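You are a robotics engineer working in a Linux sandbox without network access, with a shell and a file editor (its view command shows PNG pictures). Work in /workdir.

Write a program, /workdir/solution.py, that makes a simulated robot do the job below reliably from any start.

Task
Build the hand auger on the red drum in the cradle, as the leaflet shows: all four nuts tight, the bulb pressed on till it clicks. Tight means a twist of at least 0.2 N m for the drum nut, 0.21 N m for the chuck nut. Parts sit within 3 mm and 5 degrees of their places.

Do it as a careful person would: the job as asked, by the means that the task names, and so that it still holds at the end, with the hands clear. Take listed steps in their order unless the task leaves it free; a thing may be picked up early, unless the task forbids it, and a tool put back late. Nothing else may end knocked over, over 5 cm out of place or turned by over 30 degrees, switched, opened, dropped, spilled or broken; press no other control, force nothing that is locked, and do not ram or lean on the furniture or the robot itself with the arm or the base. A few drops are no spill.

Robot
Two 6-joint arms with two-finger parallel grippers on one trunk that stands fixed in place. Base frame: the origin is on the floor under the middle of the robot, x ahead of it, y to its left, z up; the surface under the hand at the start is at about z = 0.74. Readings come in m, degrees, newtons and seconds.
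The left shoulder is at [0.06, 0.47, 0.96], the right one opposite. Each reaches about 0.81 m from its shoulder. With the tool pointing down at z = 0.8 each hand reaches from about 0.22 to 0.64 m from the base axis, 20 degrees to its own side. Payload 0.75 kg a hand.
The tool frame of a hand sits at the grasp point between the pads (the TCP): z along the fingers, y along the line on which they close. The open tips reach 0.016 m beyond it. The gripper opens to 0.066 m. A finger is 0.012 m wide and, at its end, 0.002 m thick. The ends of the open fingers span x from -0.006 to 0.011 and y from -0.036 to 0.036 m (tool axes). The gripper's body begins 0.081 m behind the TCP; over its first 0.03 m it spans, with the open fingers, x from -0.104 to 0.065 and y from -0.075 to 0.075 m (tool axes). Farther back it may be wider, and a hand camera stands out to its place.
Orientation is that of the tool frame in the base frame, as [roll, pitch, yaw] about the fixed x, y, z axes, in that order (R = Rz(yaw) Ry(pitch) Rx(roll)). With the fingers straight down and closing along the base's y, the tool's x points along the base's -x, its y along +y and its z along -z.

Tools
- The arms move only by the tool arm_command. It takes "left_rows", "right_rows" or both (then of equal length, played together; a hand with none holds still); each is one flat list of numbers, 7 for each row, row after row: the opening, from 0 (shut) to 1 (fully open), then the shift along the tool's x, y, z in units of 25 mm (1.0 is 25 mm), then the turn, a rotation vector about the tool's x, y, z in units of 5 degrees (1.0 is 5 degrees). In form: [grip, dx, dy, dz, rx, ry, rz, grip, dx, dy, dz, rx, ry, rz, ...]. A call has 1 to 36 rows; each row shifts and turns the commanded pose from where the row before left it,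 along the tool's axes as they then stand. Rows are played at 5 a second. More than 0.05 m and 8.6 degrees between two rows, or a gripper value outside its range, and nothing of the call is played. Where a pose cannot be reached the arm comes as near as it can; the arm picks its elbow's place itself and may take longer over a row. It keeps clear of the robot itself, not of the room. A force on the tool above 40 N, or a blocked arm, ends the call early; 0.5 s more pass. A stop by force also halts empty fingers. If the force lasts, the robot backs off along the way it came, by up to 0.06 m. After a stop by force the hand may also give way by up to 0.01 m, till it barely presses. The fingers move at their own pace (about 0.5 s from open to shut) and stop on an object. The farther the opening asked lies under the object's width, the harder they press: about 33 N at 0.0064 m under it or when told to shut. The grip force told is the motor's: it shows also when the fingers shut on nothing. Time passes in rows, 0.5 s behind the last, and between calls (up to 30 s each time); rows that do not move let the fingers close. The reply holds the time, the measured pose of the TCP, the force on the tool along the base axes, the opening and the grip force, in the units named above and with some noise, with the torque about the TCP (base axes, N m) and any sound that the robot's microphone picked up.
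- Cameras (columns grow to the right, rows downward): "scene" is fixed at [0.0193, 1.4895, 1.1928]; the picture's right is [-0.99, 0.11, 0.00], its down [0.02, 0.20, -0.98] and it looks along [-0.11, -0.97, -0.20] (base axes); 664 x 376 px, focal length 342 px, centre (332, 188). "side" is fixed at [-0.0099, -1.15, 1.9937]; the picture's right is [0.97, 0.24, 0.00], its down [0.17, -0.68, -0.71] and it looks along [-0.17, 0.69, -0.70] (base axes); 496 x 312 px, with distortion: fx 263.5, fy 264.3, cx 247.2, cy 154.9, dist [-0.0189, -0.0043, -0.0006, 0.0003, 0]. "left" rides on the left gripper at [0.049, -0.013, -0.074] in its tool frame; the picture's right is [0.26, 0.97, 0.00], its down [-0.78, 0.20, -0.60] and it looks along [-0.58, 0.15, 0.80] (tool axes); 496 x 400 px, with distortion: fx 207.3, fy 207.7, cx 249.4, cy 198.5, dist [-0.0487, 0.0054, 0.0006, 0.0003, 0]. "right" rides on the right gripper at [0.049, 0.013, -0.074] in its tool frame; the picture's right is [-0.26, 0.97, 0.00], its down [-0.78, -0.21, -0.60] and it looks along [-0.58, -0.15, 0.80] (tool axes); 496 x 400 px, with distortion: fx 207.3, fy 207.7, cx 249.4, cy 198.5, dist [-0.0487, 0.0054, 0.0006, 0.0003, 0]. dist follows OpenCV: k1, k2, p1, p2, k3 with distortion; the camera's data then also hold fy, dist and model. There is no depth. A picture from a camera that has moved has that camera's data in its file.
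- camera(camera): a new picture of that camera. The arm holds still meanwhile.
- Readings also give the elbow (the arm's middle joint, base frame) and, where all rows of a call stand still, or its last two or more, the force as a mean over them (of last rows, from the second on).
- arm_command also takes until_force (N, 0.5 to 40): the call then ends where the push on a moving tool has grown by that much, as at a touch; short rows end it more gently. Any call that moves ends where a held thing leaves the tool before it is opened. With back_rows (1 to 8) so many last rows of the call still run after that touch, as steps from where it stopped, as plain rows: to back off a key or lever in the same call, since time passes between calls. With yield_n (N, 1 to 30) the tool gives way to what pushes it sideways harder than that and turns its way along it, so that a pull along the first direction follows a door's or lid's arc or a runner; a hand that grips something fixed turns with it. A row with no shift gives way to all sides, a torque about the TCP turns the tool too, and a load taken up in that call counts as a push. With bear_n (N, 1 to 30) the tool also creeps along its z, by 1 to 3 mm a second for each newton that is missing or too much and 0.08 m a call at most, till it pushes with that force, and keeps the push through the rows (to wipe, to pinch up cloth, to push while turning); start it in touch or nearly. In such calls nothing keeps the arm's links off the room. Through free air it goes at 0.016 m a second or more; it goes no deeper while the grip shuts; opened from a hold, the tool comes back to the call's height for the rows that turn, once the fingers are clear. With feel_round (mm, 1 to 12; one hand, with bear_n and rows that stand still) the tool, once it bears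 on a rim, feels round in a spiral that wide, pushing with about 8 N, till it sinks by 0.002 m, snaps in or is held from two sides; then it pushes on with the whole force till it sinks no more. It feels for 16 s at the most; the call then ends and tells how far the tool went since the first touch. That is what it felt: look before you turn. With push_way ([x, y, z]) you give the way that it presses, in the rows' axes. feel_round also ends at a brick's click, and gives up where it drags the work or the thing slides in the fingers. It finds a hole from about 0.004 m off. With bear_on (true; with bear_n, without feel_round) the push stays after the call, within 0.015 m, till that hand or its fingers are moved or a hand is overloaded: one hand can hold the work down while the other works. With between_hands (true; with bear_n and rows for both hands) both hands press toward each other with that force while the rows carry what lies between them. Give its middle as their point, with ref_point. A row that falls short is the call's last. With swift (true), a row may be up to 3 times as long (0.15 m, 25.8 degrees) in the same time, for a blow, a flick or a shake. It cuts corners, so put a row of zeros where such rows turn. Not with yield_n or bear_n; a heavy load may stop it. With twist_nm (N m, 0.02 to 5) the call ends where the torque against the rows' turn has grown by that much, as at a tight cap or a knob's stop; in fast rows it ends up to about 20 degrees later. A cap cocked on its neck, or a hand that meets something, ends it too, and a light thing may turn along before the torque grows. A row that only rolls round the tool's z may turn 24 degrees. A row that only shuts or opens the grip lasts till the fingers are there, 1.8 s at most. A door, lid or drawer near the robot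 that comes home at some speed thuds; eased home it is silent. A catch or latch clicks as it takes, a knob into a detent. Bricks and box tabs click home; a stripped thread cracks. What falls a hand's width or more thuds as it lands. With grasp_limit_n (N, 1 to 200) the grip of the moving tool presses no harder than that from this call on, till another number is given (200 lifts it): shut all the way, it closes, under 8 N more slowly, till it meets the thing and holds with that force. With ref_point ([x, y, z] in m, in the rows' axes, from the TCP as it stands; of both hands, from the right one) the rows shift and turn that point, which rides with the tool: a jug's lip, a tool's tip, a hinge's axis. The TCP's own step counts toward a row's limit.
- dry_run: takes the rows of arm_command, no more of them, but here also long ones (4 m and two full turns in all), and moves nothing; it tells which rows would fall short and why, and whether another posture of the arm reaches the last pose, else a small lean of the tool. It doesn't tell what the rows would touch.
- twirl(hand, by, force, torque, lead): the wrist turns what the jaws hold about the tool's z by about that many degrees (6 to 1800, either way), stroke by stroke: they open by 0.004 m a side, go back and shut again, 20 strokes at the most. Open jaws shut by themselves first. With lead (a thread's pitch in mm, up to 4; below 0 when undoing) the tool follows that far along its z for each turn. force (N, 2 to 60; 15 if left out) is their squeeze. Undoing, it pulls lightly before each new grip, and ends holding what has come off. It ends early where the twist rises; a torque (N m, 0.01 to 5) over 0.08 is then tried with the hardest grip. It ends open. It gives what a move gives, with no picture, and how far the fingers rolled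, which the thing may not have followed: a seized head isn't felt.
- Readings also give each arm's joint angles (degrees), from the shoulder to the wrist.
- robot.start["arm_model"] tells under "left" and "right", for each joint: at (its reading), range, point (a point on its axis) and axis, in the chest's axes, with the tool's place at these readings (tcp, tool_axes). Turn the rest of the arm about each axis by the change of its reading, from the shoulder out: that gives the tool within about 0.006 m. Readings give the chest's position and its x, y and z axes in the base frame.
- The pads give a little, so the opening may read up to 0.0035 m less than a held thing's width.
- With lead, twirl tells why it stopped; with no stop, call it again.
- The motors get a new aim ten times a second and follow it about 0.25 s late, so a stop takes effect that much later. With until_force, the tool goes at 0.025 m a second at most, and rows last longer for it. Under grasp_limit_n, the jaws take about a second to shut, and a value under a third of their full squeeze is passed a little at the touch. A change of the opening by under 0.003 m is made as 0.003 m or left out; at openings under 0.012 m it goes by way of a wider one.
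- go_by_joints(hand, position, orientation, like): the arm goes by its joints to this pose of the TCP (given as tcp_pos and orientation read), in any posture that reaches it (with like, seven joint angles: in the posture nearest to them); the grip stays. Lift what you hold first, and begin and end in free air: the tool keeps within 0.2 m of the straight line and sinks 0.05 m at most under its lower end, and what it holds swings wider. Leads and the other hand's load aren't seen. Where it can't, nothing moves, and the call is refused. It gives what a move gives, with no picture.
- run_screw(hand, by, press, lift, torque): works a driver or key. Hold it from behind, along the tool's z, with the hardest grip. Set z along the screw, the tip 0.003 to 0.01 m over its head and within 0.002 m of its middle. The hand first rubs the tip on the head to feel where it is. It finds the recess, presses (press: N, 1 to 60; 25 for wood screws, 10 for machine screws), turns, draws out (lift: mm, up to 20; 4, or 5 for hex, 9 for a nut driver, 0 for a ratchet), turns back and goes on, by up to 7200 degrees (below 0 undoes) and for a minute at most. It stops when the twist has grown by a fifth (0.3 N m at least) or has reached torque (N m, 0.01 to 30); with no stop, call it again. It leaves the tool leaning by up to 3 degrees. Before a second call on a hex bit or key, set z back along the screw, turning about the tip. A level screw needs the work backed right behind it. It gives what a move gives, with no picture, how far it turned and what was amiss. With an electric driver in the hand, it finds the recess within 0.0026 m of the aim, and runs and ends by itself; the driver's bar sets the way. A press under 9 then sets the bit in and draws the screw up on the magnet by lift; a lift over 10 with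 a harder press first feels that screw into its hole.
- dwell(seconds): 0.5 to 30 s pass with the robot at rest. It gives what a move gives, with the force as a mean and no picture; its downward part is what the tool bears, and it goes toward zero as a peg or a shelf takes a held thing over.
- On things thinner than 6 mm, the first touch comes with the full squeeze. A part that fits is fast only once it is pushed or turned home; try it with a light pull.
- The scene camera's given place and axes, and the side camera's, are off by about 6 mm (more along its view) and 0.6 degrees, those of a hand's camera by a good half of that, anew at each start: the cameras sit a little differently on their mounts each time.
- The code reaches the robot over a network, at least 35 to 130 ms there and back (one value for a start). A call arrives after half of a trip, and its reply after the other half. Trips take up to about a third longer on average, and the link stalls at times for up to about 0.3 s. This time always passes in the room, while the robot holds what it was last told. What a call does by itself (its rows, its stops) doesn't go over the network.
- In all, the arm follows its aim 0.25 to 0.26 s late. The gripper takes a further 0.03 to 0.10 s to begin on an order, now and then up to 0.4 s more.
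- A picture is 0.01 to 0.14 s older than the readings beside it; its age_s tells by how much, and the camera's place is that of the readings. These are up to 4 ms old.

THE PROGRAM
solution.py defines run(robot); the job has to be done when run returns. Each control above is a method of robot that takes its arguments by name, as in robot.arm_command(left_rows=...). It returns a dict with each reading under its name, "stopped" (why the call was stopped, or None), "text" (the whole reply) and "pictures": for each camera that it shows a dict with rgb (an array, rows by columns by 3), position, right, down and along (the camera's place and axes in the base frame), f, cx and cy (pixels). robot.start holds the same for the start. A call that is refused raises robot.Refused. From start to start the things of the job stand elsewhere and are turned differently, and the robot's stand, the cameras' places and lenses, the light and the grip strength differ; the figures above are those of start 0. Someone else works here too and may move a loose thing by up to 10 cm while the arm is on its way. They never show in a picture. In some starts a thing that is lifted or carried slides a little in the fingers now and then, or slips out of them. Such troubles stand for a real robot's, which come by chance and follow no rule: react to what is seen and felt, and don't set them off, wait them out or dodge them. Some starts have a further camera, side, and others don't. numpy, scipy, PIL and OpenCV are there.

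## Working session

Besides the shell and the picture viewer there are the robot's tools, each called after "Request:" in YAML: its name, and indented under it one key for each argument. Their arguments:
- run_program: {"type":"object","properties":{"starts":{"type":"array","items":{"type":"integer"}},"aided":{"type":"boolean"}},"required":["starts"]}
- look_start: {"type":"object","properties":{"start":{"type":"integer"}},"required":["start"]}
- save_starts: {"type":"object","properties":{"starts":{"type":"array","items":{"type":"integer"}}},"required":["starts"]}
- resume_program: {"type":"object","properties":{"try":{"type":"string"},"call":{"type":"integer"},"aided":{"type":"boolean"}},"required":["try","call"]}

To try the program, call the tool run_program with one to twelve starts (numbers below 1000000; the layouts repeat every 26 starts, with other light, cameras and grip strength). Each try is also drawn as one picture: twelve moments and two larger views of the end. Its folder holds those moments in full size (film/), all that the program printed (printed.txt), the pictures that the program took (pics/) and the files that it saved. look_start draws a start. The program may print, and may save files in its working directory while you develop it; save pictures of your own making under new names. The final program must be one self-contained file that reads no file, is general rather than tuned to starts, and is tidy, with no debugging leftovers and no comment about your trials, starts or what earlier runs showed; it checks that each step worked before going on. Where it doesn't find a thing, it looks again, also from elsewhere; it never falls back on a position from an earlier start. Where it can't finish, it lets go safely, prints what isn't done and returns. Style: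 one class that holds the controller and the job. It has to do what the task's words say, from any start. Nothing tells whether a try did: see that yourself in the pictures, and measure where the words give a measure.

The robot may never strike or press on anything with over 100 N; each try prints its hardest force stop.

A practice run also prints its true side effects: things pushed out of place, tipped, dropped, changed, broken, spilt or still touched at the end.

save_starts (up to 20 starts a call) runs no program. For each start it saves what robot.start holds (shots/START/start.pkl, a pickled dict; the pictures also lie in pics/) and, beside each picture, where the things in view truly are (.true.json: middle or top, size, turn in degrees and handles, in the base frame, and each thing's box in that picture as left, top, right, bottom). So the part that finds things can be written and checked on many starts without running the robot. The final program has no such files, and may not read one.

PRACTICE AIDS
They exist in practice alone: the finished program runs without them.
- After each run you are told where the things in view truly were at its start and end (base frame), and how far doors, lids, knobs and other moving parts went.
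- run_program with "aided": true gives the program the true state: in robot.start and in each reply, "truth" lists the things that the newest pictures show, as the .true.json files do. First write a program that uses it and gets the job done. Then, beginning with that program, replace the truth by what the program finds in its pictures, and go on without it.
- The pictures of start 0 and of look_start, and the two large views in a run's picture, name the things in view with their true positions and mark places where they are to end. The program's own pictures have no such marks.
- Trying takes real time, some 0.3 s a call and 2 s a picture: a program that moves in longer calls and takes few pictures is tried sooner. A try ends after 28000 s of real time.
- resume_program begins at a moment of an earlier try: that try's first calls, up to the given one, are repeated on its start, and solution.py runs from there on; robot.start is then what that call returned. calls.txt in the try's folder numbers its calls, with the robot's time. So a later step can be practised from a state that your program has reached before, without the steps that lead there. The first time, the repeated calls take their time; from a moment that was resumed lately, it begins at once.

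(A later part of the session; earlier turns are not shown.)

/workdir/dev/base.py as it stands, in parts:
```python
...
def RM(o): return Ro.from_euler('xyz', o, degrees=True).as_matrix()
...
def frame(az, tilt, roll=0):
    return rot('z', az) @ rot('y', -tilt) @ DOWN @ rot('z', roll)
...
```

View /workdir/tmp/v.png

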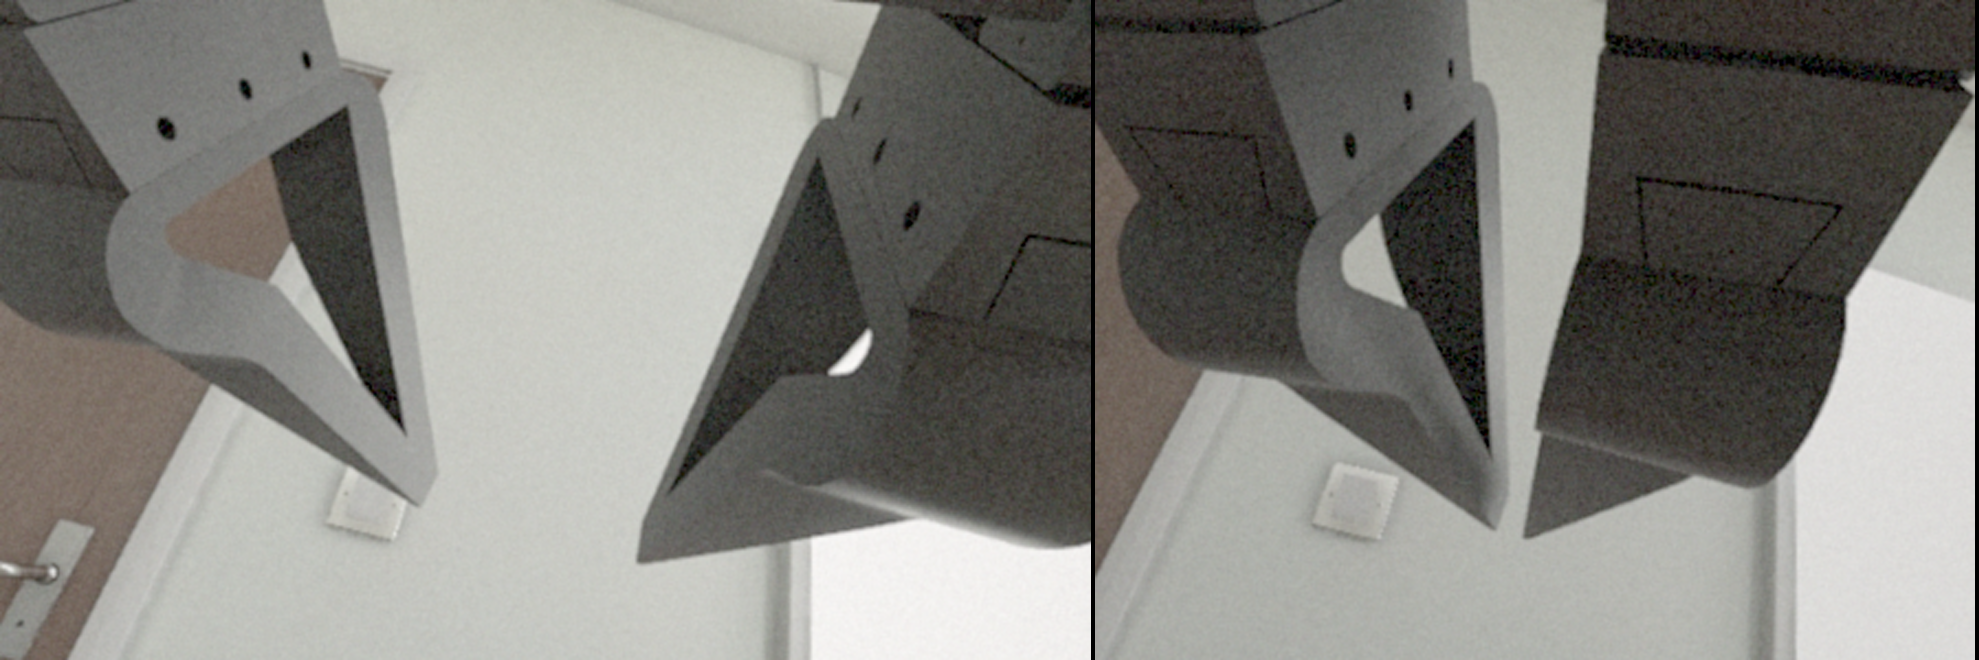

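```bash
cd /workdir; cat > tmp/f1.py <<'E'
import pickle,cv2,numpy as np,sys
sys.path.insert(0,'dev')
from base import *
ims=[]
for s in (0,7,8,11,17,20):
    log,pics=pickle.load(open(f'runs/010_start{s}/log.pkl','rb'))
    for h in ('left','right'):
        P=[p for p in pics if p['tag']=='finger' and p['hand']==h]
        p=P[0]; pc=p['pic']
        R=RM(p['last'][h+'_orientation']); t=np.array(p['last'][h+'_tcp_pos'])
        Rc=np.array([pc['right'],pc['down'],pc['along']]).T
        print(s,h,R.T@(pc['position']-t)*1000,(R.T@Rc).T.round(4).tolist(),pc['f'],pc['fy'],pc['cx'],pc['cy'],pc['dist'])
        im=cv2.rotate(P[2]['pic']['rgb'][...,::-1],cv2.ROTATE_180)
        ims.append(im[100:300,100:400])
cv2.imwrite('tmp/v.png',np.vstack([np.hstack(ims[0::2]),np.hstack(ims[1::2])]))
E
python tmp/f1.py
```

```text
0 left [ 48.5691 -12.508  -74.7248] [[0.2541, 0.9671, 0.0022], [-0.7757, 0.2053, -0.5968], [-0.5777, 0.15, 0.8025]] 207.3 207.7 249.4 198.5 [-0.0487  0.0054  0.0006  0.0003  0.    ]
0 right [ 48.7828  12.6574 -73.0006] [[-0.2578, 0.9662, 0.0023], [-0.7751, -0.2052, -0.5977], [-0.577, -0.1558, 0.8017]] 207.3 207.7 249.4 198.5 [-0.0487  0.0054  0.0006  0.0003  0.    ]
7 left [ 46.502  -13.5103 -70.6123] [[0.2553, 0.9669, -0.001], [-0.7751, 0.2041, -0.5981], [-0.578, 0.1534, 0.8014]] 207.3 207.7 249.4 198.5 [-0.0487  0.0054  0.0006  0.0003  0.    ]
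7 right [ 49.5589  13.939  -74.2466] [[-0.2564, 0.9665, -0.0007], [-0.7746, -0.2058, -0.598], [-0.5782, -0.1529, 0.8015]] 207.3 207.7 249.4 198.5 [-0.0487  0.0054  0.0006  0.0003  0.    ]
8 left [ 48.4037 -12.8716 -73.3985] [[0.2557, 0.9668, -0.0014], [-0.7757, 0.2042, -0.5972], [-0.5771, 0.1537, 0.8021]] 207.3 207.7 249.4 198.5 [-0.0487  0.0054  0.0006  0.0003  0.    ]
8 right [ 49.3756  13.1631 -74.5153] [[-0.2561, 0.9667, -0.0009], [-0.7762, -0.2062, -0.5959], [-0.5762, -0.1519, 0.8031]] 207.3 207.7 249.4 198.5 [-0.0487  0.0054  0.0006  0.0003  0.    ]
11 left [ 48.1542 -12.5695 -73.209 ] [[0.2577, 0.9662, -0.0015], [-0.7758, 0.206, -0.5963], [-0.5758, 0.1549, 0.8028]] 207.3 207.7 249.4 198.5 [-0.0487  0.0054  0.0006  0.0003  0.    ]
11 right [ 49.5277  12.3407 -74.6405] [[-0.2541, 0.9673, -0.0001], [-0.7767, -0.2041, -0.596], [-0.5763, -0.1514, 0.803]] 207.3 207.7 249.4 198.5 [-0.0487  0.0054  0.0006  0.0003  0.    ]
17 left [ 48.3926 -13.668  -73.5918] [[0.257, 0.9664, -0.0007], [-0.7758, 0.2059, -0.5964], [-0.5762, 0.1537, 0.8027]] 207.3 207.7 249.4 198.5 [-0.0487  0.0054  0.0006  0.0003  0.    ]
17 right [ 48.9249  13.6151 -73.8097] [[-0.2551, 0.9669, -0.0007], [-0.7768, -0.2055, -0.5952], [-0.5757, -0.1513, 0.8035]] 207.3 207.7 249.4 198.5 [-0.0487  0.0054  0.0006  0.0003  0.    ]
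20 left [ 48.5852 -13.1716 -74.7519] [[0.2534, 0.9674, -0.0008], [-0.7767, 0.2029, -0.5963], [-0.5766, 0.1517, 0.8028]] 207.3 207.7 249.4 198.5 [-0.0487  0.0054  0.0006  0.0003  0.    ]
20 right [ 49.116   13.1254 -72.7835] [[-0.2582, 0.9661, -0.0003], [-0.7756, -0.2075, -0.5963], [-0.576, -0.1536, 0.8028]] 207.3 207.7 249.4 198.5 [-0.0487  0.0054  0.0006  0.0003  0.    ]
```

View /workdir/tmp/v.png

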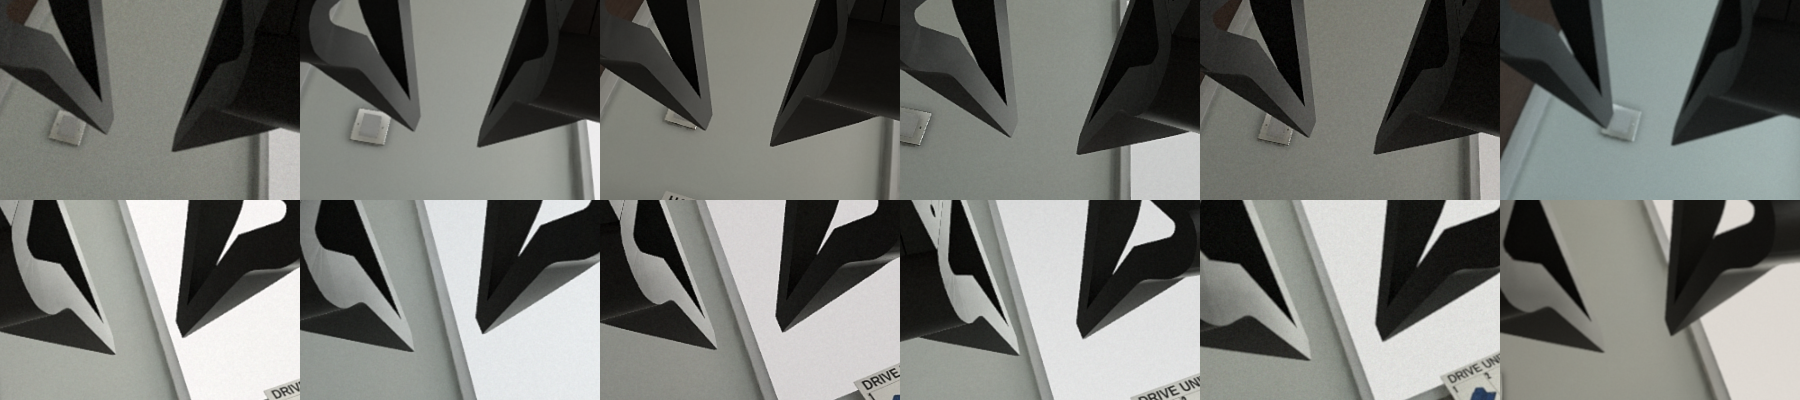

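```bash
cd /workdir; cat > dev/geo.py <<'E'
from types import SimpleNamespace as Bag

import cv2
import numpy as np
from scipy.spatial import ConvexHull
from scipy.spatial.transform import Rotation

MM = 0.001
UP = np.array([0.0, 0.0, 1.0])


# ---------------------------------------------------------------- frames

def unit(v):
    return v / np.maximum(np.linalg.norm(v, axis=-1, keepdims=True), 1e-12)


def turn(axis, degrees):
    """Rotation matrix about the x, y or z axis."""
    c, s = np.cos(np.radians(degrees)), np.sin(np.radians(degrees))
    if axis == 'x':
        return np.array([[1, 0, 0], [0, c, -s], [0, s, c]])
    if axis == 'y':
        return np.array([[c, 0, s], [0, 1, 0], [-s, 0, c]])
    return np.array([[c, -s, 0], [s, c, 0], [0, 0, 1]])


def spin(vector):
    """Rotation matrix of a rotation vector in degrees."""
    return cv2.Rodrigues(np.radians(np.asarray(vector, float)))[0]


def spin_of(rotation):
    return np.degrees(Rotation.from_matrix(rotation).as_rotvec())


def pose(position=(0, 0, 0), rotation=np.eye(3)):
    matrix = np.eye(4)
    matrix[:3, :3], matrix[:3, 3] = rotation, position
    return matrix


def inverse(matrix):
    return pose(-matrix[:3, :3].T @ matrix[:3, 3], matrix[:3, :3].T)


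def carry(matrix, points):
    return np.asarray(points) @ matrix[:3, :3].T + matrix[:3, 3]


def nudged(matrix, change):
    """A pose shifted (m) and turned (degrees) about its own origin, along the outer axes."""
    return pose(matrix[:3, 3] + change[:3], spin(change[3:6]) @ matrix[:3, :3])


def wrap(degrees, period=360):
    return (degrees + period / 2) % period - period / 2


def heading(v):
    return np.degrees(np.arctan2(v[1], v[0]))


def polar(radius, degrees, z=0.0):
    return np.array([radius * np.cos(np.radians(degrees)), radius * np.sin(np.radians(degrees)), z])


# ---------------------------------------------------------------- solids

def lathe(outline, at=(0, 0, 0)):
    """A solid of revolution about z from a closed (radius, height) outline in mm."""
    return Bag(outline=np.array(outline, float) * MM, at=np.array(at, float) * MM)


def hull(corners):
    """A convex solid from its corners in mm."""
    points = np.array(corners, float) * MM
    convex = ConvexHull(points)
    edges = []
    for face, (simplex, neighbours) in enumerate(zip(convex.simplices, convex.neighbors)):
        for k, other in enumerate(neighbours):
            if other > face and convex.equations[face, :3] @ convex.equations[other, :3] < 0.995:
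                edges.append((*points[np.delete(simplex, k)], convex.equations[face, :3], convex.equations[other, :3]))
    return Bag(outline=None, planes=np.unique(convex.equations.round(7), axis=0), edges=np.array(edges), points=points)


def cast(shape, origin, rays):
    """Distance along each unit ray to the first surface of a shape (a list of solids)."""
    nearest = np.full(len(rays), np.inf)
    with np.errstate(all='ignore'):
        for solid in shape:
            if solid.outline is None:
                slope = rays @ solid.planes[:, :3].T
                t = -(solid.planes[:, :3] @ origin + solid.planes[:, 3]) / slope
                enter, leave = np.where(slope < 0, t, 0).max(1), np.where(slope >= 0, t, np.inf).min(1)
                nearest = np.minimum(nearest, np.where((enter < leave) & (enter > 0), enter, np.inf))
                continue
            o = origin - solid.at
            a, b, c = (rays[:, :2] ** 2).sum(1), rays[:, :2] @ o[:2], o[:2] @ o[:2]
            for (r0, z0), (r1, z1) in zip(solid.outline, np.roll(solid.outline, -1, 0)):
                if z0 == z1:
                    t = (z0 - o[2]) / rays[:, 2]
                    square = a * t * t + 2 * b * t + c
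                    hits = [(t, (square - r0 * r0) * (square - r1 * r1) <= 0)]
                elif r0 or r1:
                    k = (r1 - r0) / (z1 - z0)
                    u, v = k * rays[:, 2], r0 + k * (o[2] - z0)
                    root = np.sqrt((b - u * v) ** 2 - (a - u * u) * (c - v * v))
                    both = [(u * v - b + s * root) / (a - u * u) for s in (-1, 1)]
                    hits = [(t, (o[2] + t * rays[:, 2] - z0) * (o[2] + t * rays[:, 2] - z1) <= 0) for t in both]
                else:
                    continue
                for t, valid in hits:
                    nearest = np.where(valid & (t > 0) & (t < nearest), t, nearest)
    return nearest


def edge_points(shape, eye, spacing):
    """Points and tangents on the creases and limbs of a shape as it is seen from the eye."""
    points, tangents = [], []

    def line(a, b):
        count = int(np.linalg.norm(np.cross(b - a, unit(a - eye))) / spacing + 0.5)
        if count:
            points.append(a + np.outer((np.arange(count) + 0.5) / count, b - a))
            tangents.append(np.tile(unit(b - a), (count, 1)))

    for solid in shape:
        if solid.outline is None:
            for a, b, one, two in solid.edges:
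                facing = one @ (eye - a), two @ (eye - a)
                if max(facing) > 0 and (min(facing) < 0 or one @ two < 0.6):
                    line(a, b)
            continue
        o = eye - solid.at
        for (r0, z0), (r1, z1) in zip(solid.outline, np.roll(solid.outline, -1, 0)):
            if r0:
                angles = np.linspace(0, 2 * np.pi, max(10, int(2 * np.pi * r0 / spacing)), endpoint=False)
                ring = np.c_[np.cos(angles), np.sin(angles), 0 * angles]
                points.append(solid.at + r0 * ring + z0 * UP)
                tangents.append(np.cross(UP, ring))
            if z1 > z0 and (r0 or r1):
                cosine = (r0 + (r1 - r0) / (z1 - z0) * (o[2] - z0)) / max(np.hypot(o[0], o[1]), 1e-9)
                for side in (-1, 1) if abs(cosine) < 1 else ():
                    angle = heading(o) + side * np.degrees(np.arccos(cosine))
                    line(solid.at + polar(r0, angle, z0), solid.at + polar(r1, angle, z1))
    return np.vstack(points), np.vstack(tangents)


# ---------------------------------------------------------------- pictures

def make_view(picture):
    """A picture with its lens and its camera's pose as read."""
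    rotation = Rotation.from_matrix(np.array([picture['right'], picture['down'], picture['along']]).T).as_matrix()
    return Bag(rgb=np.asarray(picture['rgb']).astype(np.float32), pose=pose(picture['position'], rotation),
               focal=np.array([picture['f'], picture.get('fy', picture['f'])]),
               centre=np.array([picture['cx'], picture['cy']]), dist=np.array(picture.get('dist', np.zeros(5)), float))


def distort(view, xy):
    k1, k2, p1, p2, k3 = view.dist
    x, y = xy[..., 0], xy[..., 1]
    r = np.minimum(x * x + y * y, 4)
    scale = 1 + r * (k1 + r * (k2 + r * k3))
    return np.stack([x * scale + 2 * p1 * x * y + p2 * (r + 2 * x * x), y * scale + 2 * p2 * x * y + p1 * (r + 2 * y * y)], -1)


def project(view, points):
    """Pixels of points that are given in the camera's frame."""
    return distort(view, points[..., :2] / np.maximum(points[..., 2:], 1e-4)) * view.focal + view.centre - HALF


def rays_of(view, pixels):
    wanted = (np.asarray(pixels, float) + HALF - view.centre) / view.focal
    xy = wanted
    for _ in range(6):
        xy = xy + wanted - distort(view, xy)
    return unit(np.concatenate([xy, np.ones_like(xy[..., :1])], -1))


HALF = 0.5


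def sample(image, pixels):
    flat = np.asarray(pixels, np.float32).reshape(len(pixels), -1, 2)
    values = cv2.remap(image, flat, None, cv2.INTER_LINEAR, borderMode=cv2.BORDER_REPLICATE)
    return values.reshape(pixels.shape[:-1] + image.shape[2:])


def depth_of(things, rays):
    """Distance to the nearest of some (shape, pose in the camera's frame) along each ray."""
    depth = np.full(len(rays), np.inf)
    for shape, place in things:
        depth = np.minimum(depth, cast(shape, inverse(place)[:3, 3], rays @ place[:3, :3]))
    return depth


def contour(view, shape, place, screens=(), step=2.5):
    """The visible edges of a shape at a pose in the camera's frame; screens may hide some of them."""
    eye = inverse(place)[:3, 3]
    local, tangents = edge_points(shape, eye, step * np.linalg.norm(eye) / view.focal[0])
    points = carry(place, local)
    pixels = project(view, points)
    along = project(view, carry(place, local + 1e-4 * tangents)) - pixels
    normals = unit(along[:, ::-1] * [1, -1])
    reach = np.linalg.norm(points, axis=1)
    keep = (points[:, 2] > 0.01) & (pixels > 4).all(1) & (pixels < np.array(view.rgb.shape[1::-1]) - 5).all(1)
    local, pixels, normals, reach = local[keep], pixels[keep], normals[keep], reach[keep]
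    offsets = np.array([-0.1, 0.1, -1.5, 1.5])
    rays = rays_of(view, pixels + offsets[:, None, None] * normals).reshape(-1, 3)
    own = depth_of([(shape, place)], rays).reshape(4, -1) - reach
    other = depth_of(screens, rays).reshape(4, -1) - reach
    slack = 0.004 * reach + 0.3 * MM
    keep = (own[:2].max(0) > -slack) & (other.min(0) > -3 * MM)
    side = np.isinf(own[1]).astype(int) - np.isinf(own[0])
    inner = side == 0
    keep &= ~inner | np.isfinite(own).all(0)
    normals = normals * np.where(side < 0, -1, 1)[:, None]
    return Bag(local=local[keep], pixels=pixels[keep], normals=normals[keep], outer=~inner[keep])


def edge_strength(view, pixels, normals, reach):
    """Colour slope across each edge point, every half pixel within reach of it."""
    steps = np.arange(-reach - 1, reach + 1.01, 0.5)
    line = pixels[:, None] + steps[:, None] * normals[:, None]
    aside = normals[:, None, ::-1] * [1, -1]
    colours = sum(sample(view.rgb, line + k * aside) for k in (-0.9, 0, 0.9)) / 3
    slope = (colours[:, 4:] + colours[:, 3:-1] - colours[:, 1:-3] - colours[:, :-4]) / 3
    return steps[2:-2], np.linalg.norm(slope, axis=2)


def match_edges(view, edges, reach):
    """For each edge point the offset to the picture's likeliest edge, and how much to trust it."""
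    steps, strength = edge_strength(view, edges.pixels, edges.normals, np.ceil(reach) + 1)
    left, middle, right = strength[:, :-2], strength[:, 1:-1], strength[:, 2:]
    score = ((middle >= left) & (middle > right)) * middle / (middle + 25) * np.exp(-(steps[1:-1] / reach) ** 2)
    rows, best = np.arange(len(score)), score.argmax(1)
    a, b, c = left[rows, best], middle[rows, best], right[rows, best]
    offset = steps[1:-1][best] + 0.25 * (a - c) / np.minimum(a - 2 * b + c, -1e-6)
    trust = (score[rows, best] > 0) * np.clip((b - 4) / 12, 0, 1)
    return np.where(trust > 0, offset, 0), trust


def fit(layout, spread, reaches=(5, 3, 2, 1.5, 1.5), start=None):
    """Fits parameters so that modelled edges meet those in the pictures.

    layout(x) lists (view, shape, pose in the camera's frame, screens); spread is each parameter's prior deviation from zero.
    """
    spread = np.array(spread, float)
    x = np.zeros(len(spread)) if start is None else np.array(start, float)
    result = Bag(x=x, score=0.0, scores=[], count=0, error=spread, covariance=np.diag(spread ** 2))
    for reach in reaches:
        items = layout(x)
        varied = [layout(x + 0.01 * spread * e) for e in np.eye(len(x))]
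        slopes, offsets, weights, scores = [], [], [], []
        for k, (view, shape, place, screens) in enumerate(items):
            edges = contour(view, shape, place, screens)
            if len(edges.local) < 3:
                scores.append(0.0)
                continue
            offset, trust = match_edges(view, edges, reach)
            moved = np.array([project(view, carry(other[k][2], edges.local)) for other in varied])
            slopes.append(((moved - edges.pixels) * edges.normals).sum(2).T / 0.01)
            offsets.append(offset)
            weights.append(trust * np.where(edges.outer, 1.0, 0.4))
            scores.append(np.average(trust * (abs(offset) < 1), weights=np.where(edges.outer, 1.0, 0.2)))
        if not slopes:
            return result
        slope, offset, weight = np.vstack(slopes), np.concatenate(offsets), np.concatenate(weights)
        step = np.zeros(len(x))
        for scale in np.array([1, 0.6, 0.4, 0.3, 0.3]) * reach:
            w = weight / (1 + ((offset - slope @ step) / scale) ** 2) ** 2
            normal = slope.T @ (slope * w[:, None]) + np.eye(len(x))
            step = np.linalg.solve(normal, slope.T @ (w * offset) - x / spread)
        x = x + step * spread
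        covariance = np.linalg.inv(normal) * np.outer(spread, spread)
        result = Bag(x=x, score=float(np.mean(scores)), scores=scores, count=len(offset), error=np.sqrt(np.diag(covariance)),
                     covariance=covariance, rms=np.sqrt(np.average((offset - slope @ step) ** 2, weights=w + 1e-9)))
    return result


def best_shift(view, edges, reach):
    """The shift in the picture, within reach, that lays the edge points best on edges."""
    smooth = cv2.GaussianBlur(view.rgb, (0, 0), 1.0)
    dx, dy = cv2.Sobel(smooth, -1, 1, 0) / 8, cv2.Sobel(smooth, -1, 0, 1) / 8
    pad = reach + 1
    dx, dy = (cv2.copyMakeBorder(d, pad, pad, pad, pad, cv2.BORDER_CONSTANT) for d in (dx, dy))
    total = np.zeros((2 * reach + 1,) * 2)
    for (u, v), (nx, ny), outer in zip(edges.pixels.round().astype(int) + 1, edges.normals, edges.outer):
        window = slice(v, v + 2 * reach + 1), slice(u, u + 2 * reach + 1)
        across = np.linalg.norm(dx[window] * nx + dy[window] * ny, axis=2)
        along = np.linalg.norm(dx[window] * ny - dy[window] * nx, axis=2)
        total += (1.0 if outer else 0.4) * np.maximum(across - along, 0) / (across + 8)
    v, u = np.unravel_index(total.argmax(), total.shape)
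    return np.array([u, v]) - reach, total.max() / max(np.where(edges.outer, 1.0, 0.4).sum(), 1)
E
cat > dev/dbg.py <<'E'
import cv2,numpy as np,pickle,sys
sys.path.insert(0,'/workdir/dev')
np.set_printoptions(precision=3, suppress=True, linewidth=170)
def overlay(view, edgesets, scale=4, margin=15, gamma=0.8, box=None, label=None):
    pts=np.vstack([e.pixels for e in edgesets]) if edgesets else np.array([[0,0],[495,399.]])
    H,W=view.rgb.shape[:2]
    if len(pts)==0: pts=np.array([[0,0],[W-1,H-1.]])
    x0,y0=np.maximum(pts.min(0)-margin,0).astype(int); x1,y1=np.minimum(pts.max(0)+margin,[W,H]).astype(int)
    if box: x0,y0,x1,y1=box
    im=(255*(view.rgb[y0:y1,x0:x1,::-1]/255)**gamma).astype(np.uint8)
    if scale>20: scale=scale/max(im.shape[:2])
    im=cv2.resize(im,None,fx=scale,fy=scale,interpolation=cv2.INTER_CUBIC)
    for e in edgesets:
        for p,o in zip(e.pixels,e.outer):
            q=((p-[x0,y0]+0.5)*scale-0.5)
            cv2.circle(im,tuple((q*16).round().astype(int)),16 if scale>2.5 else 8,(0,255,0) if o else (255,255,0),-1,cv2.LINE_AA,4)
    if W==496 and H==400: im=cv2.rotate(im,cv2.ROTATE_180)
    if label: cv2.putText(im,label,(3,12),0,0.45,(0,255,255),1)
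    return im
def sheet(ims,out,cols=4):
    h=max(i.shape[0] for i in ims); w=max(i.shape[1] for i in ims)
    ims=[cv2.copyMakeBorder(i,0,h-i.shape[0]+2,0,w-i.shape[1]+2,0) for i in ims]
    cols=min(cols,len(ims))
    while len(ims)%cols: ims.append(np.zeros_like(ims[0]))
    cv2.imwrite(out,np.vstack([np.hstack(ims[i:i+cols]) for i in range(0,len(ims),cols)]))
E
cat > tmp/f2.py <<'E'
import sys; sys.path.insert(0,'dev')
from geo import *; from dbg import *; from base import RM
def finger(p,s):
    xa,xb,xa2,xb2,t,t2,xc2=p
    return [hull([(x,s*y,z) for x,y,z in [(xa,0,16),(xb,0,16),(xa,t,16),(xb,t,16),(xa2,0,-20),(xb2,0,-20),(xa2,t2,-20),(xc2,t2,-20)]])]
p0=np.array([-2.5,7.5,-14,19,2,14,19])
log,pics=pickle.load(open('runs/010_start7/log.pkl','rb'))
ims=[]
for h in ('left','right'):
  for p in [p for p in pics if p['tag']=='finger' and p['hand']==h][:5:2]:
    v=make_view(p['pic']); T=pose(p['last'][h+'_tcp_pos'],RM(p['last'][h+'_orientation']))
    M=inverse(v.pose)@T; w=p['last'][h+'_opening']/2
    E=[contour(v,finger(p0,s),M@pose([0,s*w,0])) for s in (1,-1)]
    ims.append(overlay(v,E,2,box=(80,120,400,330)))
sheet(ims,'tmp/v.png',3)
E
python tmp/f2.py
```

```text
(no output)
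```

View /workdir/tmp/v.png

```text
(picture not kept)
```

```bash
cd /workdir; cat > tmp/f3.py <<'E'
import sys; sys.path.insert(0,'dev')
from geo import *; from dbg import *; from base import RM
from scipy.optimize import least_squares
import geo
# finger lines: A far inner edge, B tip edge, C near outer edge
def lines(g):
    xa,xb,xa2,xc2,t,t2,yb=g
    return np.array([[(xa,0,16),(xa2,0,-20)],[(xa,0,16),(xb,yb,16)],[(xb,t,16),(xc2,t2,-20)]])*MM
g=np.array([-2.0,6.5,-14,16,0.5,14,0.])
data=[]
for st in (0,7,8,11,17,20):
  log,pics=pickle.load(open(f'runs/010_start{st}/log.pkl','rb'))
  for h in ('left','right'):
    D=[]
    for p in [p for p in pics if p['tag']=='finger' and p['hand']==h][:3]:
        v=make_view(p['pic']); T=pose(p['last'][h+'_tcp_pos'],RM(p['last'][h+'_orientation']))
        D.append((v,inverse(T)@v.pose,p['last'][h+'_opening']/2))
    data.append(D)
TS=[np.linspace(.05,.95,20),np.linspace(.25,.75,4),np.linspace(.08,.7,20)]
def pts(g,v,M,w,s):
    L=lines(g); P=[];Q=[]
    for (a,b),t in zip(L,TS):
        P.append(a+np.outer(t,b-a)); Q.append(a+np.outer(t+.001,b-a))
    f=lambda X: project(v,carry(inverse(M),(np.vstack(X)+[0,w,0])*[1,s,1]))
    p=f(P); n=unit((f(Q)-p)[:,::-1]*[1,-1]); return p,n
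X=np.zeros((len(data),6))
def M_of(M,x): return nudged(M,np.r_[x[:3]*MM,x[3:]])
# coarse
for i,D in enumerate(data):
    obs=[]
    for v,M,w in D:
        for s in (1,-1):
            p,n=pts(g,v,M,w,s); sh,sc=best_shift(v,Bag(pixels=p,normals=n,outer=np.ones(len(p),bool)),16); obs.append((v,M,w,s,p[21]+sh))
    r=least_squares(lambda x: np.r_[np.concatenate([pts(g,v,M_of(M,x),w,s)[0][21]-o for v,M,w,s,o in obs]),x/[3,3,3,.2,.2,.2]],np.zeros(6),loss='soft_l1')
    X[i]=r.x
for reach in (6,4,3,2,1.5):
    obs=[]
    for i,D in enumerate(data):
        for v,M,w in D:
            for s in (1,-1):
                p,n=pts(g,v,M_of(M,X[i]),w,s); off,tr=match_edges(v,Bag(pixels=p,normals=n),reach); obs.append((i,v,M,w,s,p+off[:,None]*n,tr))
    def res(z):
        g=z[:7]; X=z[7:].reshape(-1,6); R=[]
        for i,v,M,w,s,o,tr in obs:
            p,n=pts(g,v,M_of(M,X[i]),w,s); R.append(((o-p)*n).sum(1)*tr)
        return np.r_[np.concatenate(R),(X/[2,2,2,.2,.2,.2]).ravel()*.5,(g[6]-0)*3,(g[4]-.5)*1]
    r=least_squares(res,np.r_[g,X.ravel()],loss='soft_l1',f_scale=.3,max_nfev=6)
    g=r.x[:7]; X=r.x[7:].reshape(-1,6); print(reach,g,np.sqrt(np.mean(r.fun**2)),np.median(abs(r.fun)))
print(X)
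ims=[]
for i in (2,3):
  for v,M,w in data[i]:
    E=[Bag(pixels=pts(g,v,M_of(M,X[i]),w,s)[0],outer=np.ones(44,bool)) for s in (1,-1)]
    ims.append(overlay(v,E,2,box=(80,120,400,330)))
sheet(ims,'tmp/v.png',3)
pickle.dump([M_of(D[0][1],x) for D,x in zip(data,X)],open('tmp/mounts.pkl','wb'))
print(np.array([M_of(D[0][1],x)[:3,3] for D,x in zip(data,X)])*1000)
E
python tmp/f3.py
```

```text
6 [ -2.2054   6.5128 -13.1175  15.0527   0.6847  13.8289  -0.4604] 1.7259135843463709 0.7590934027306051
4 [ -3.1981   6.4441 -11.5452  14.7083   0.9661  14.1396  -0.9735] 1.2101816604235005 0.4655082511070536
3 [ -4.5609   6.136  -10.295   13.796    1.7486  16.5322  -0.946 ] 1.0365793903688403 0.30192593661651423
2 [ -4.8087   5.7339 -10.0974  13.5529   1.7522  16.3426  -0.9432] 0.7416726407661093 0.25542009895327766
1.5 [-4.9177  5.486  -9.9184 13.6227  1.7619 15.4284 -0.6609] 0.7027372037211592 0.22518357517485293
[[-0.92    0.1675 -1.8639  1.2412 -0.283   0.0792]
 [-5.5759 -5.2894  6.659  -0.3582 -0.0653 -1.8417]
 [ 4.6688  2.2828 -8.0636  0.6385  0.0365  0.4794]
 [-3.736  -4.1623  1.8799 -1.0691  0.0731 -0.4735]
 [ 1.2253 -0.3288 -2.9109  1.2906 -0.1036  1.0504]
 [-4.0542 -4.2946  8.0248 -0.176   0.0032 -1.0408]
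 [-6.6788 -2.1795  8.3829  1.2808 -0.1262 -1.7344]
 [-2.2398 -0.8248 -5.614  -0.9585 -0.3202 -0.2587]
 [-0.7922  2.3157 -4.5296  1.1179 -0.5213  0.647 ]
 [-6.9351 -5.3905  3.7422 -0.8527 -0.5341 -0.1989]
 [ 1.0403  0.3159 -0.7652  1.3369 -0.0479  0.5314]
 [-0.8402 -4.819  -2.4481  0.3967 -0.0815  0.0921]]
[[ 47.6491 -12.3405 -76.5887]
 [ 43.2069   7.368  -66.3416]
 [ 51.1708 -11.2274 -78.6759]
 [ 45.8228   9.7766 -72.3667]
 [ 49.629  -13.2005 -76.3094]
 [ 45.3214   8.8685 -66.4905]
 [ 41.4755 -14.749  -64.8262]
 [ 47.2879  11.5159 -80.2545]
 [ 47.6004 -11.3523 -78.1214]
 [ 41.9898   8.2246 -70.0675]
 [ 49.6254 -12.8557 -75.5171]
 [ 48.2758   8.3064 -75.2317]]
```

View /workdir/tmp/v.png

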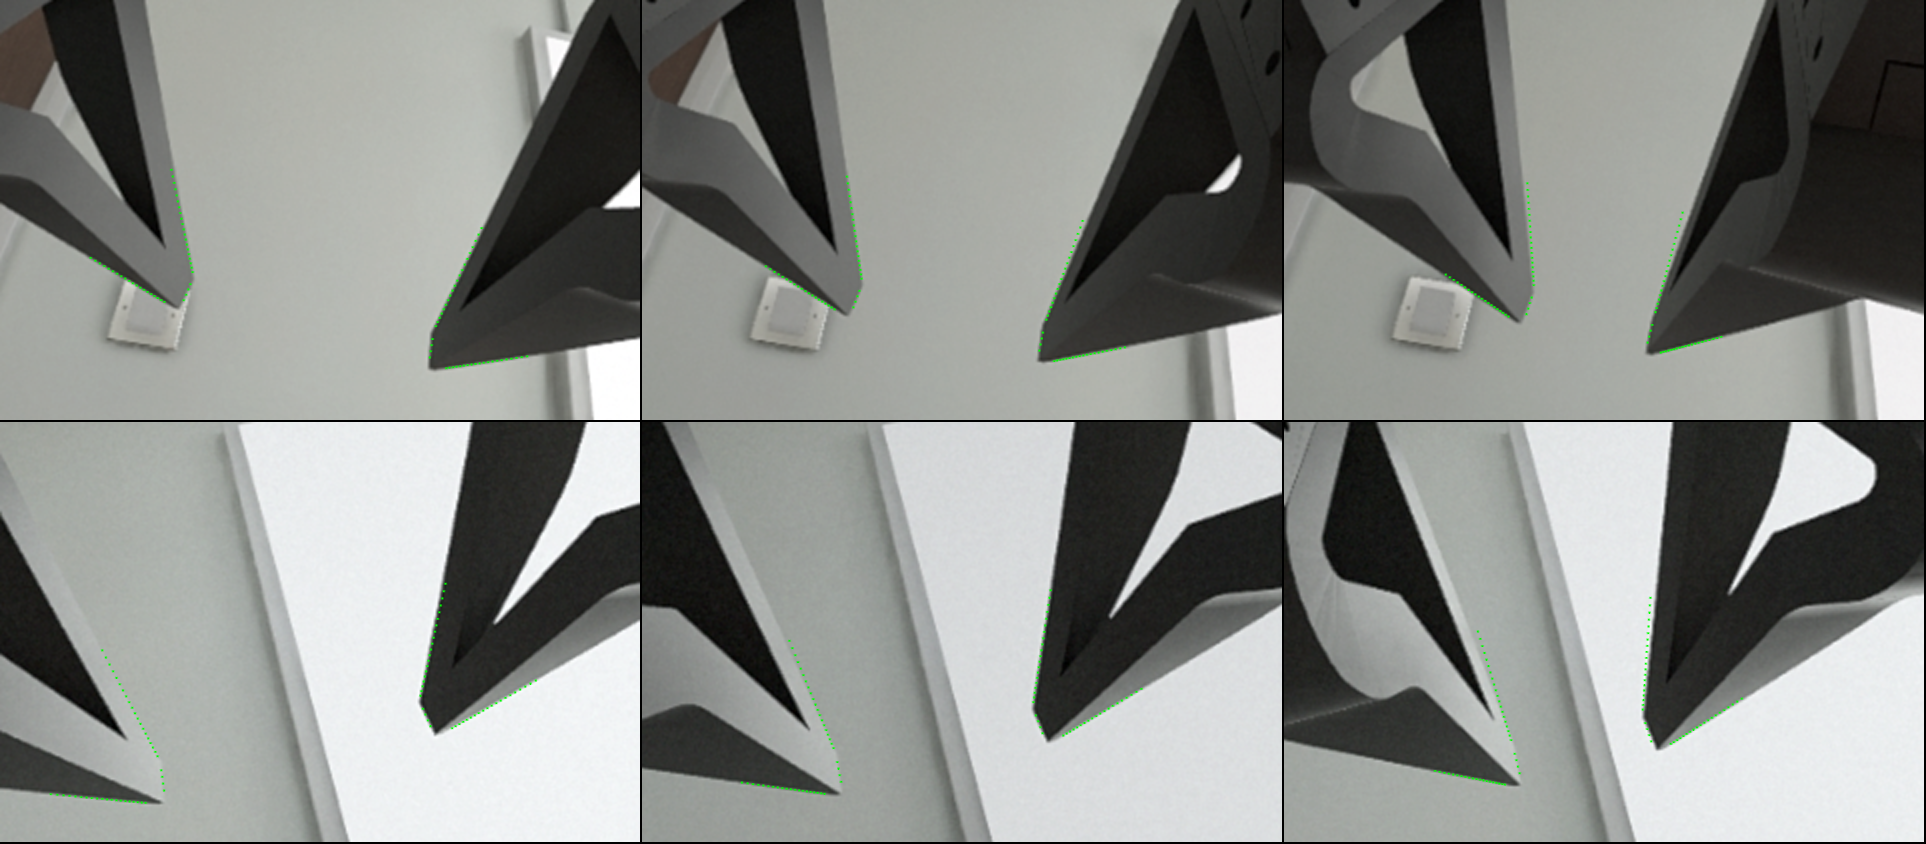

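```bash
cd /workdir; python - <<'E'
s=open('tmp/f3.py').read()
s=s.replace("xa,xb,xa2,xc2,t,t2,yb=g","xa,xb,xa2,xc2,t,t2,yb,ya,ya2=g").replace("[(xa,0,16),(xa2,0,-20)],[(xa,0,16),(xb,yb,16)]","[(xa,ya,16),(xa2,ya2,-20)],[(xa,ya,16),(xb,yb,16)]")
s=s.replace("g=np.array([-2.0,6.5,-14,16,0.5,14,0.])","g=np.array([-3.0,6.5,-13,15,0.8,14,0.,0,3])").replace("[:7]","[:9]").replace("[7:]","[9:]").replace("(g[6]-0)*3","(g[6]-g[7])*3").replace("np.linspace(.05,.95,20)","np.linspace(.05,1.3,20)").replace("(6,4,3,2,1.5)","(6,4,3,2,1.5,1.5,1.2)")
open('tmp/f3.py','w').write(s)
E
python tmp/f3.py
```

```text
6 [ -2.9024   6.5166 -13.5576  14.7527   1.0625  14.1332   0.3551   0.1465   2.8499] 1.3986630967369391 0.49419260566332324
4 [ -2.9223   6.4303 -13.9055  14.6205   1.3721  14.4381   0.5354   0.1519   2.992 ] 1.0040781295768855 0.3403115929431473
3 [ -3.1547   6.3222 -14.6027  14.0706   2.6417  16.9276   0.6275   0.4389   3.4289] 0.9643281948754789 0.2366989966020503
2 [ -3.1673   6.3919 -14.7619  14.0636   2.5509  16.9698   0.6558   0.4174   3.4507] 0.7211847176822364 0.1981137324804857
1.5 [ -2.0236   7.6269 -14.6779  14.591    2.2451  18.9085   0.1653   0.0982   3.5853] 0.6192019704738027 0.16347104157762163
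1.5 [ -1.9637   7.6783 -14.7244  14.6639   2.253   18.9237   0.1093   0.061    3.5941] 0.5659308970167335 0.15048069691330135
1.2 [ -2.0124   7.5851 -14.7621  14.7908   2.3849  18.4077   0.087    0.0509   3.5729] 0.4973322849782218 0.13958057528327988
[[ 1.3709 -2.8056 -3.3117  0.0026 -0.0494 -0.5366]
 [-2.671  -1.5278  4.1471  1.1949 -0.0508 -0.9013]
 [ 0.5099 -3.3824  5.5337 -0.4133  0.6187 -1.7628]
 [-4.1283 -3.032   8.4687  1.3531  0.4531 -0.4189]
 [ 3.7602 -3.2083 -4.3271  0.1206  0.034   0.4537]
 [ 1.7136  0.4154 -2.1184 -0.1428 -0.2076  0.4389]
 [-4.9012 -3.4456 10.6349 -0.3429  0.0373 -1.4314]
 [ 0.0705  1.4666 -7.2458 -0.0198 -0.0483  0.1338]
 [-4.9928 -3.2817  9.9616 -0.2256  0.0969 -1.3722]
 [-4.9017 -3.8416  2.2025 -0.1544 -0.0824  0.0748]
 [ 3.8468 -2.0657 -2.1526  0.3924 -0.0498  0.0539]
 [ 2.0021 -4.9136 -4.0997  0.3984 -0.0153 -0.1051]]
[[ 49.94   -15.3136 -78.0365]
 [ 46.1117  11.1296 -68.8535]
 [ 47.0119 -16.8926 -65.0786]
 [ 45.4305  10.9069 -65.7779]
 [ 52.1639 -16.0799 -77.7256]
 [ 51.0891  13.5786 -76.6337]
 [ 43.253  -16.0151 -62.5741]
 [ 49.5982  13.8073 -81.8863]
 [ 43.3998 -16.9497 -63.6303]
 [ 44.0232   9.7735 -71.6072]
 [ 52.432  -15.2373 -76.9045]
 [ 51.1181   8.2117 -76.8832]]
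```

View /workdir/tmp/v.png

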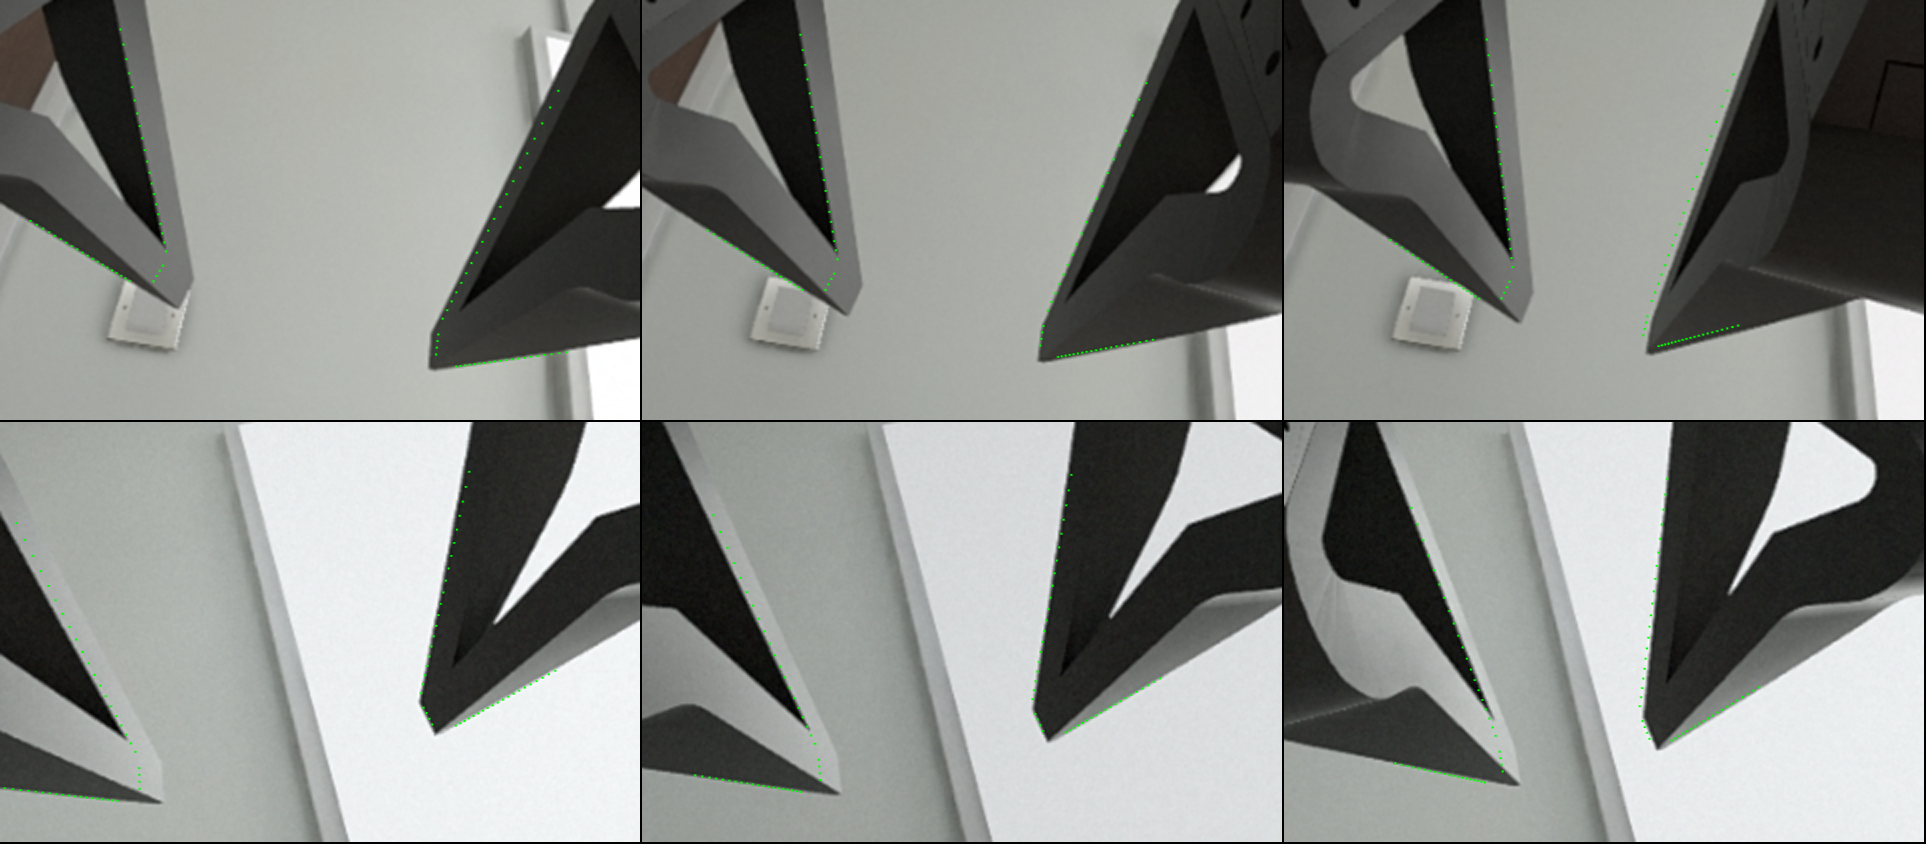

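```bash
cd /workdir; python - <<'E'
s=open('tmp/f3.py').read()
s=s.replace("p['hand']==h][:3]","p['hand']==h][:4]")
s=s.replace("""    for v,M,w in D:
        for s in (1,-1):
            p,n=pts(g,v,M,w,s); sh,sc=best_shift(v,Bag(pixels=p,normals=n,outer=np.ones(len(p),bool)),16); obs.append((v,M,w,s,p[21]+sh))""",
"""    for v,M,w in D[2:3]:
        B=cv2.GaussianBlur(D[0][0].rgb,(0,0),1); I=cv2.GaussianBlur(v.rgb,(0,0),1)
        gain=np.median((I+1)/(B+1),axis=(0,1)) if 0 else np.median(((I+1)/(B+1))[:110].reshape(-1,3),axis=0)
        F=np.clip(np.linalg.norm(I/gain-B,axis=2)/25,0,1)[...,None].repeat(3,2)*100
        FS.append(F[120:330,80:400].astype(np.uint8)*2)
        for s in (1,-1):
            p,n=pts(g,v,M,w,s); k=np.r_[0:10,20:34]; sh,sc=best_shift(Bag(rgb=F.astype(np.float32)),Bag(pixels=p[k],normals=n[k],outer=np.ones(len(k),bool)),16); obs.append((v,M,w,s,p[21]+sh))""")
s=s.replace("# coarse","FS=[]").replace("(6,4,3,2,1.5,1.5,1.2)","(3,2,2,1.5,1.5,1.2)").replace("g=np.array([-3.0,6.5,-13,15,0.8,14,0.,0,3])","g=np.array([-3.0,6.5,-14.5,14.5,1.5,17,0.,0,3.3])")
s=s.replace("for v,M,w in data[i]:","for v,M,w in data[i][::1][1:]:")
s+="sheet(FS,'tmp/v2.png',6)\n"
open('tmp/f3.py','w').write(s)
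E
python tmp/f3.py
```

```text
3 [ -2.8784   6.071  -14.6285  13.6625   1.3578  16.7075   0.357    0.2621   3.4077] 0.7434250275486264 0.38907598399437526
2 [ -2.85     6.3025 -14.787   13.6764   1.3545  16.6737   0.6622   0.2197   3.4308] 0.549491596456109 0.2705195949721654
2 [ -2.84     6.3875 -14.8352  13.7288   1.3607  16.6832   0.7634   0.2084   3.4343] 0.4943199779604754 0.23644248300083348
1.5 [ -2.4224   7.0085 -15.021   14.2798   1.32    16.7528   0.7235   0.0917   3.4531] 0.42286204192994126 0.17761820033204279
1.5 [ -2.4576   7.0463 -15.0235  14.2634   1.3476  16.7554   0.6085   0.0396   3.4452] 0.3624642751485472 0.17101490597194305
1.2 [ -3.0257   6.6332 -16.1064  13.8808   1.9357  17.7078   0.0937  -0.0461   3.6007] 0.30017027003649666 0.1406327355268542
[[ 0.0254 -3.1361 -2.9891 -0.1136 -0.011  -0.6903]
 [-1.8496  0.9118 -3.1647  0.4515 -0.0262 -0.043 ]
 [ 5.9643 -0.1637 -9.6379 -0.3038  0.265  -0.0503]
 [-2.8756 -1.3245  0.8173  0.1604  0.4518  0.2377]
 [ 2.4168 -2.9523 -4.2662  0.1903  0.1632  0.5122]
 [ 0.2684  0.856  -1.8142  0.0234 -0.0928  0.6377]
 [ 0.0367 -0.6265 -4.9901 -0.1048 -0.2186 -0.084 ]
 [-1.312   1.6114 -7.0253  0.0602  0.0479  0.2057]
 [ 0.0519 -0.4317 -5.8338  0.0055 -0.1369  0.0431]
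 [-6.2413 -3.4288  2.6571  0.0163 -0.0194  0.2465]
 [ 2.4283 -2.132  -2.0093  0.3564  0.0523  0.0042]
 [ 0.4065 -4.9358 -2.5112  0.6308 -0.0349 -0.1092]]
[[ 48.5946 -15.6442 -77.7139]
 [ 46.9331  13.5692 -76.1653]
 [ 52.4664 -13.674  -80.2502]
 [ 46.6832  12.6144 -73.4293]
 [ 50.8205 -15.824  -77.6647]
 [ 49.644   14.0191 -76.3295]
 [ 48.1909 -13.196  -78.1991]
 [ 48.2157  13.9521 -81.6659]
 [ 48.4446 -14.0998 -79.4256]
 [ 42.6836  10.1863 -71.1526]
 [ 51.0135 -15.3035 -76.7612]
 [ 49.5225   8.1896 -75.2948]]
```

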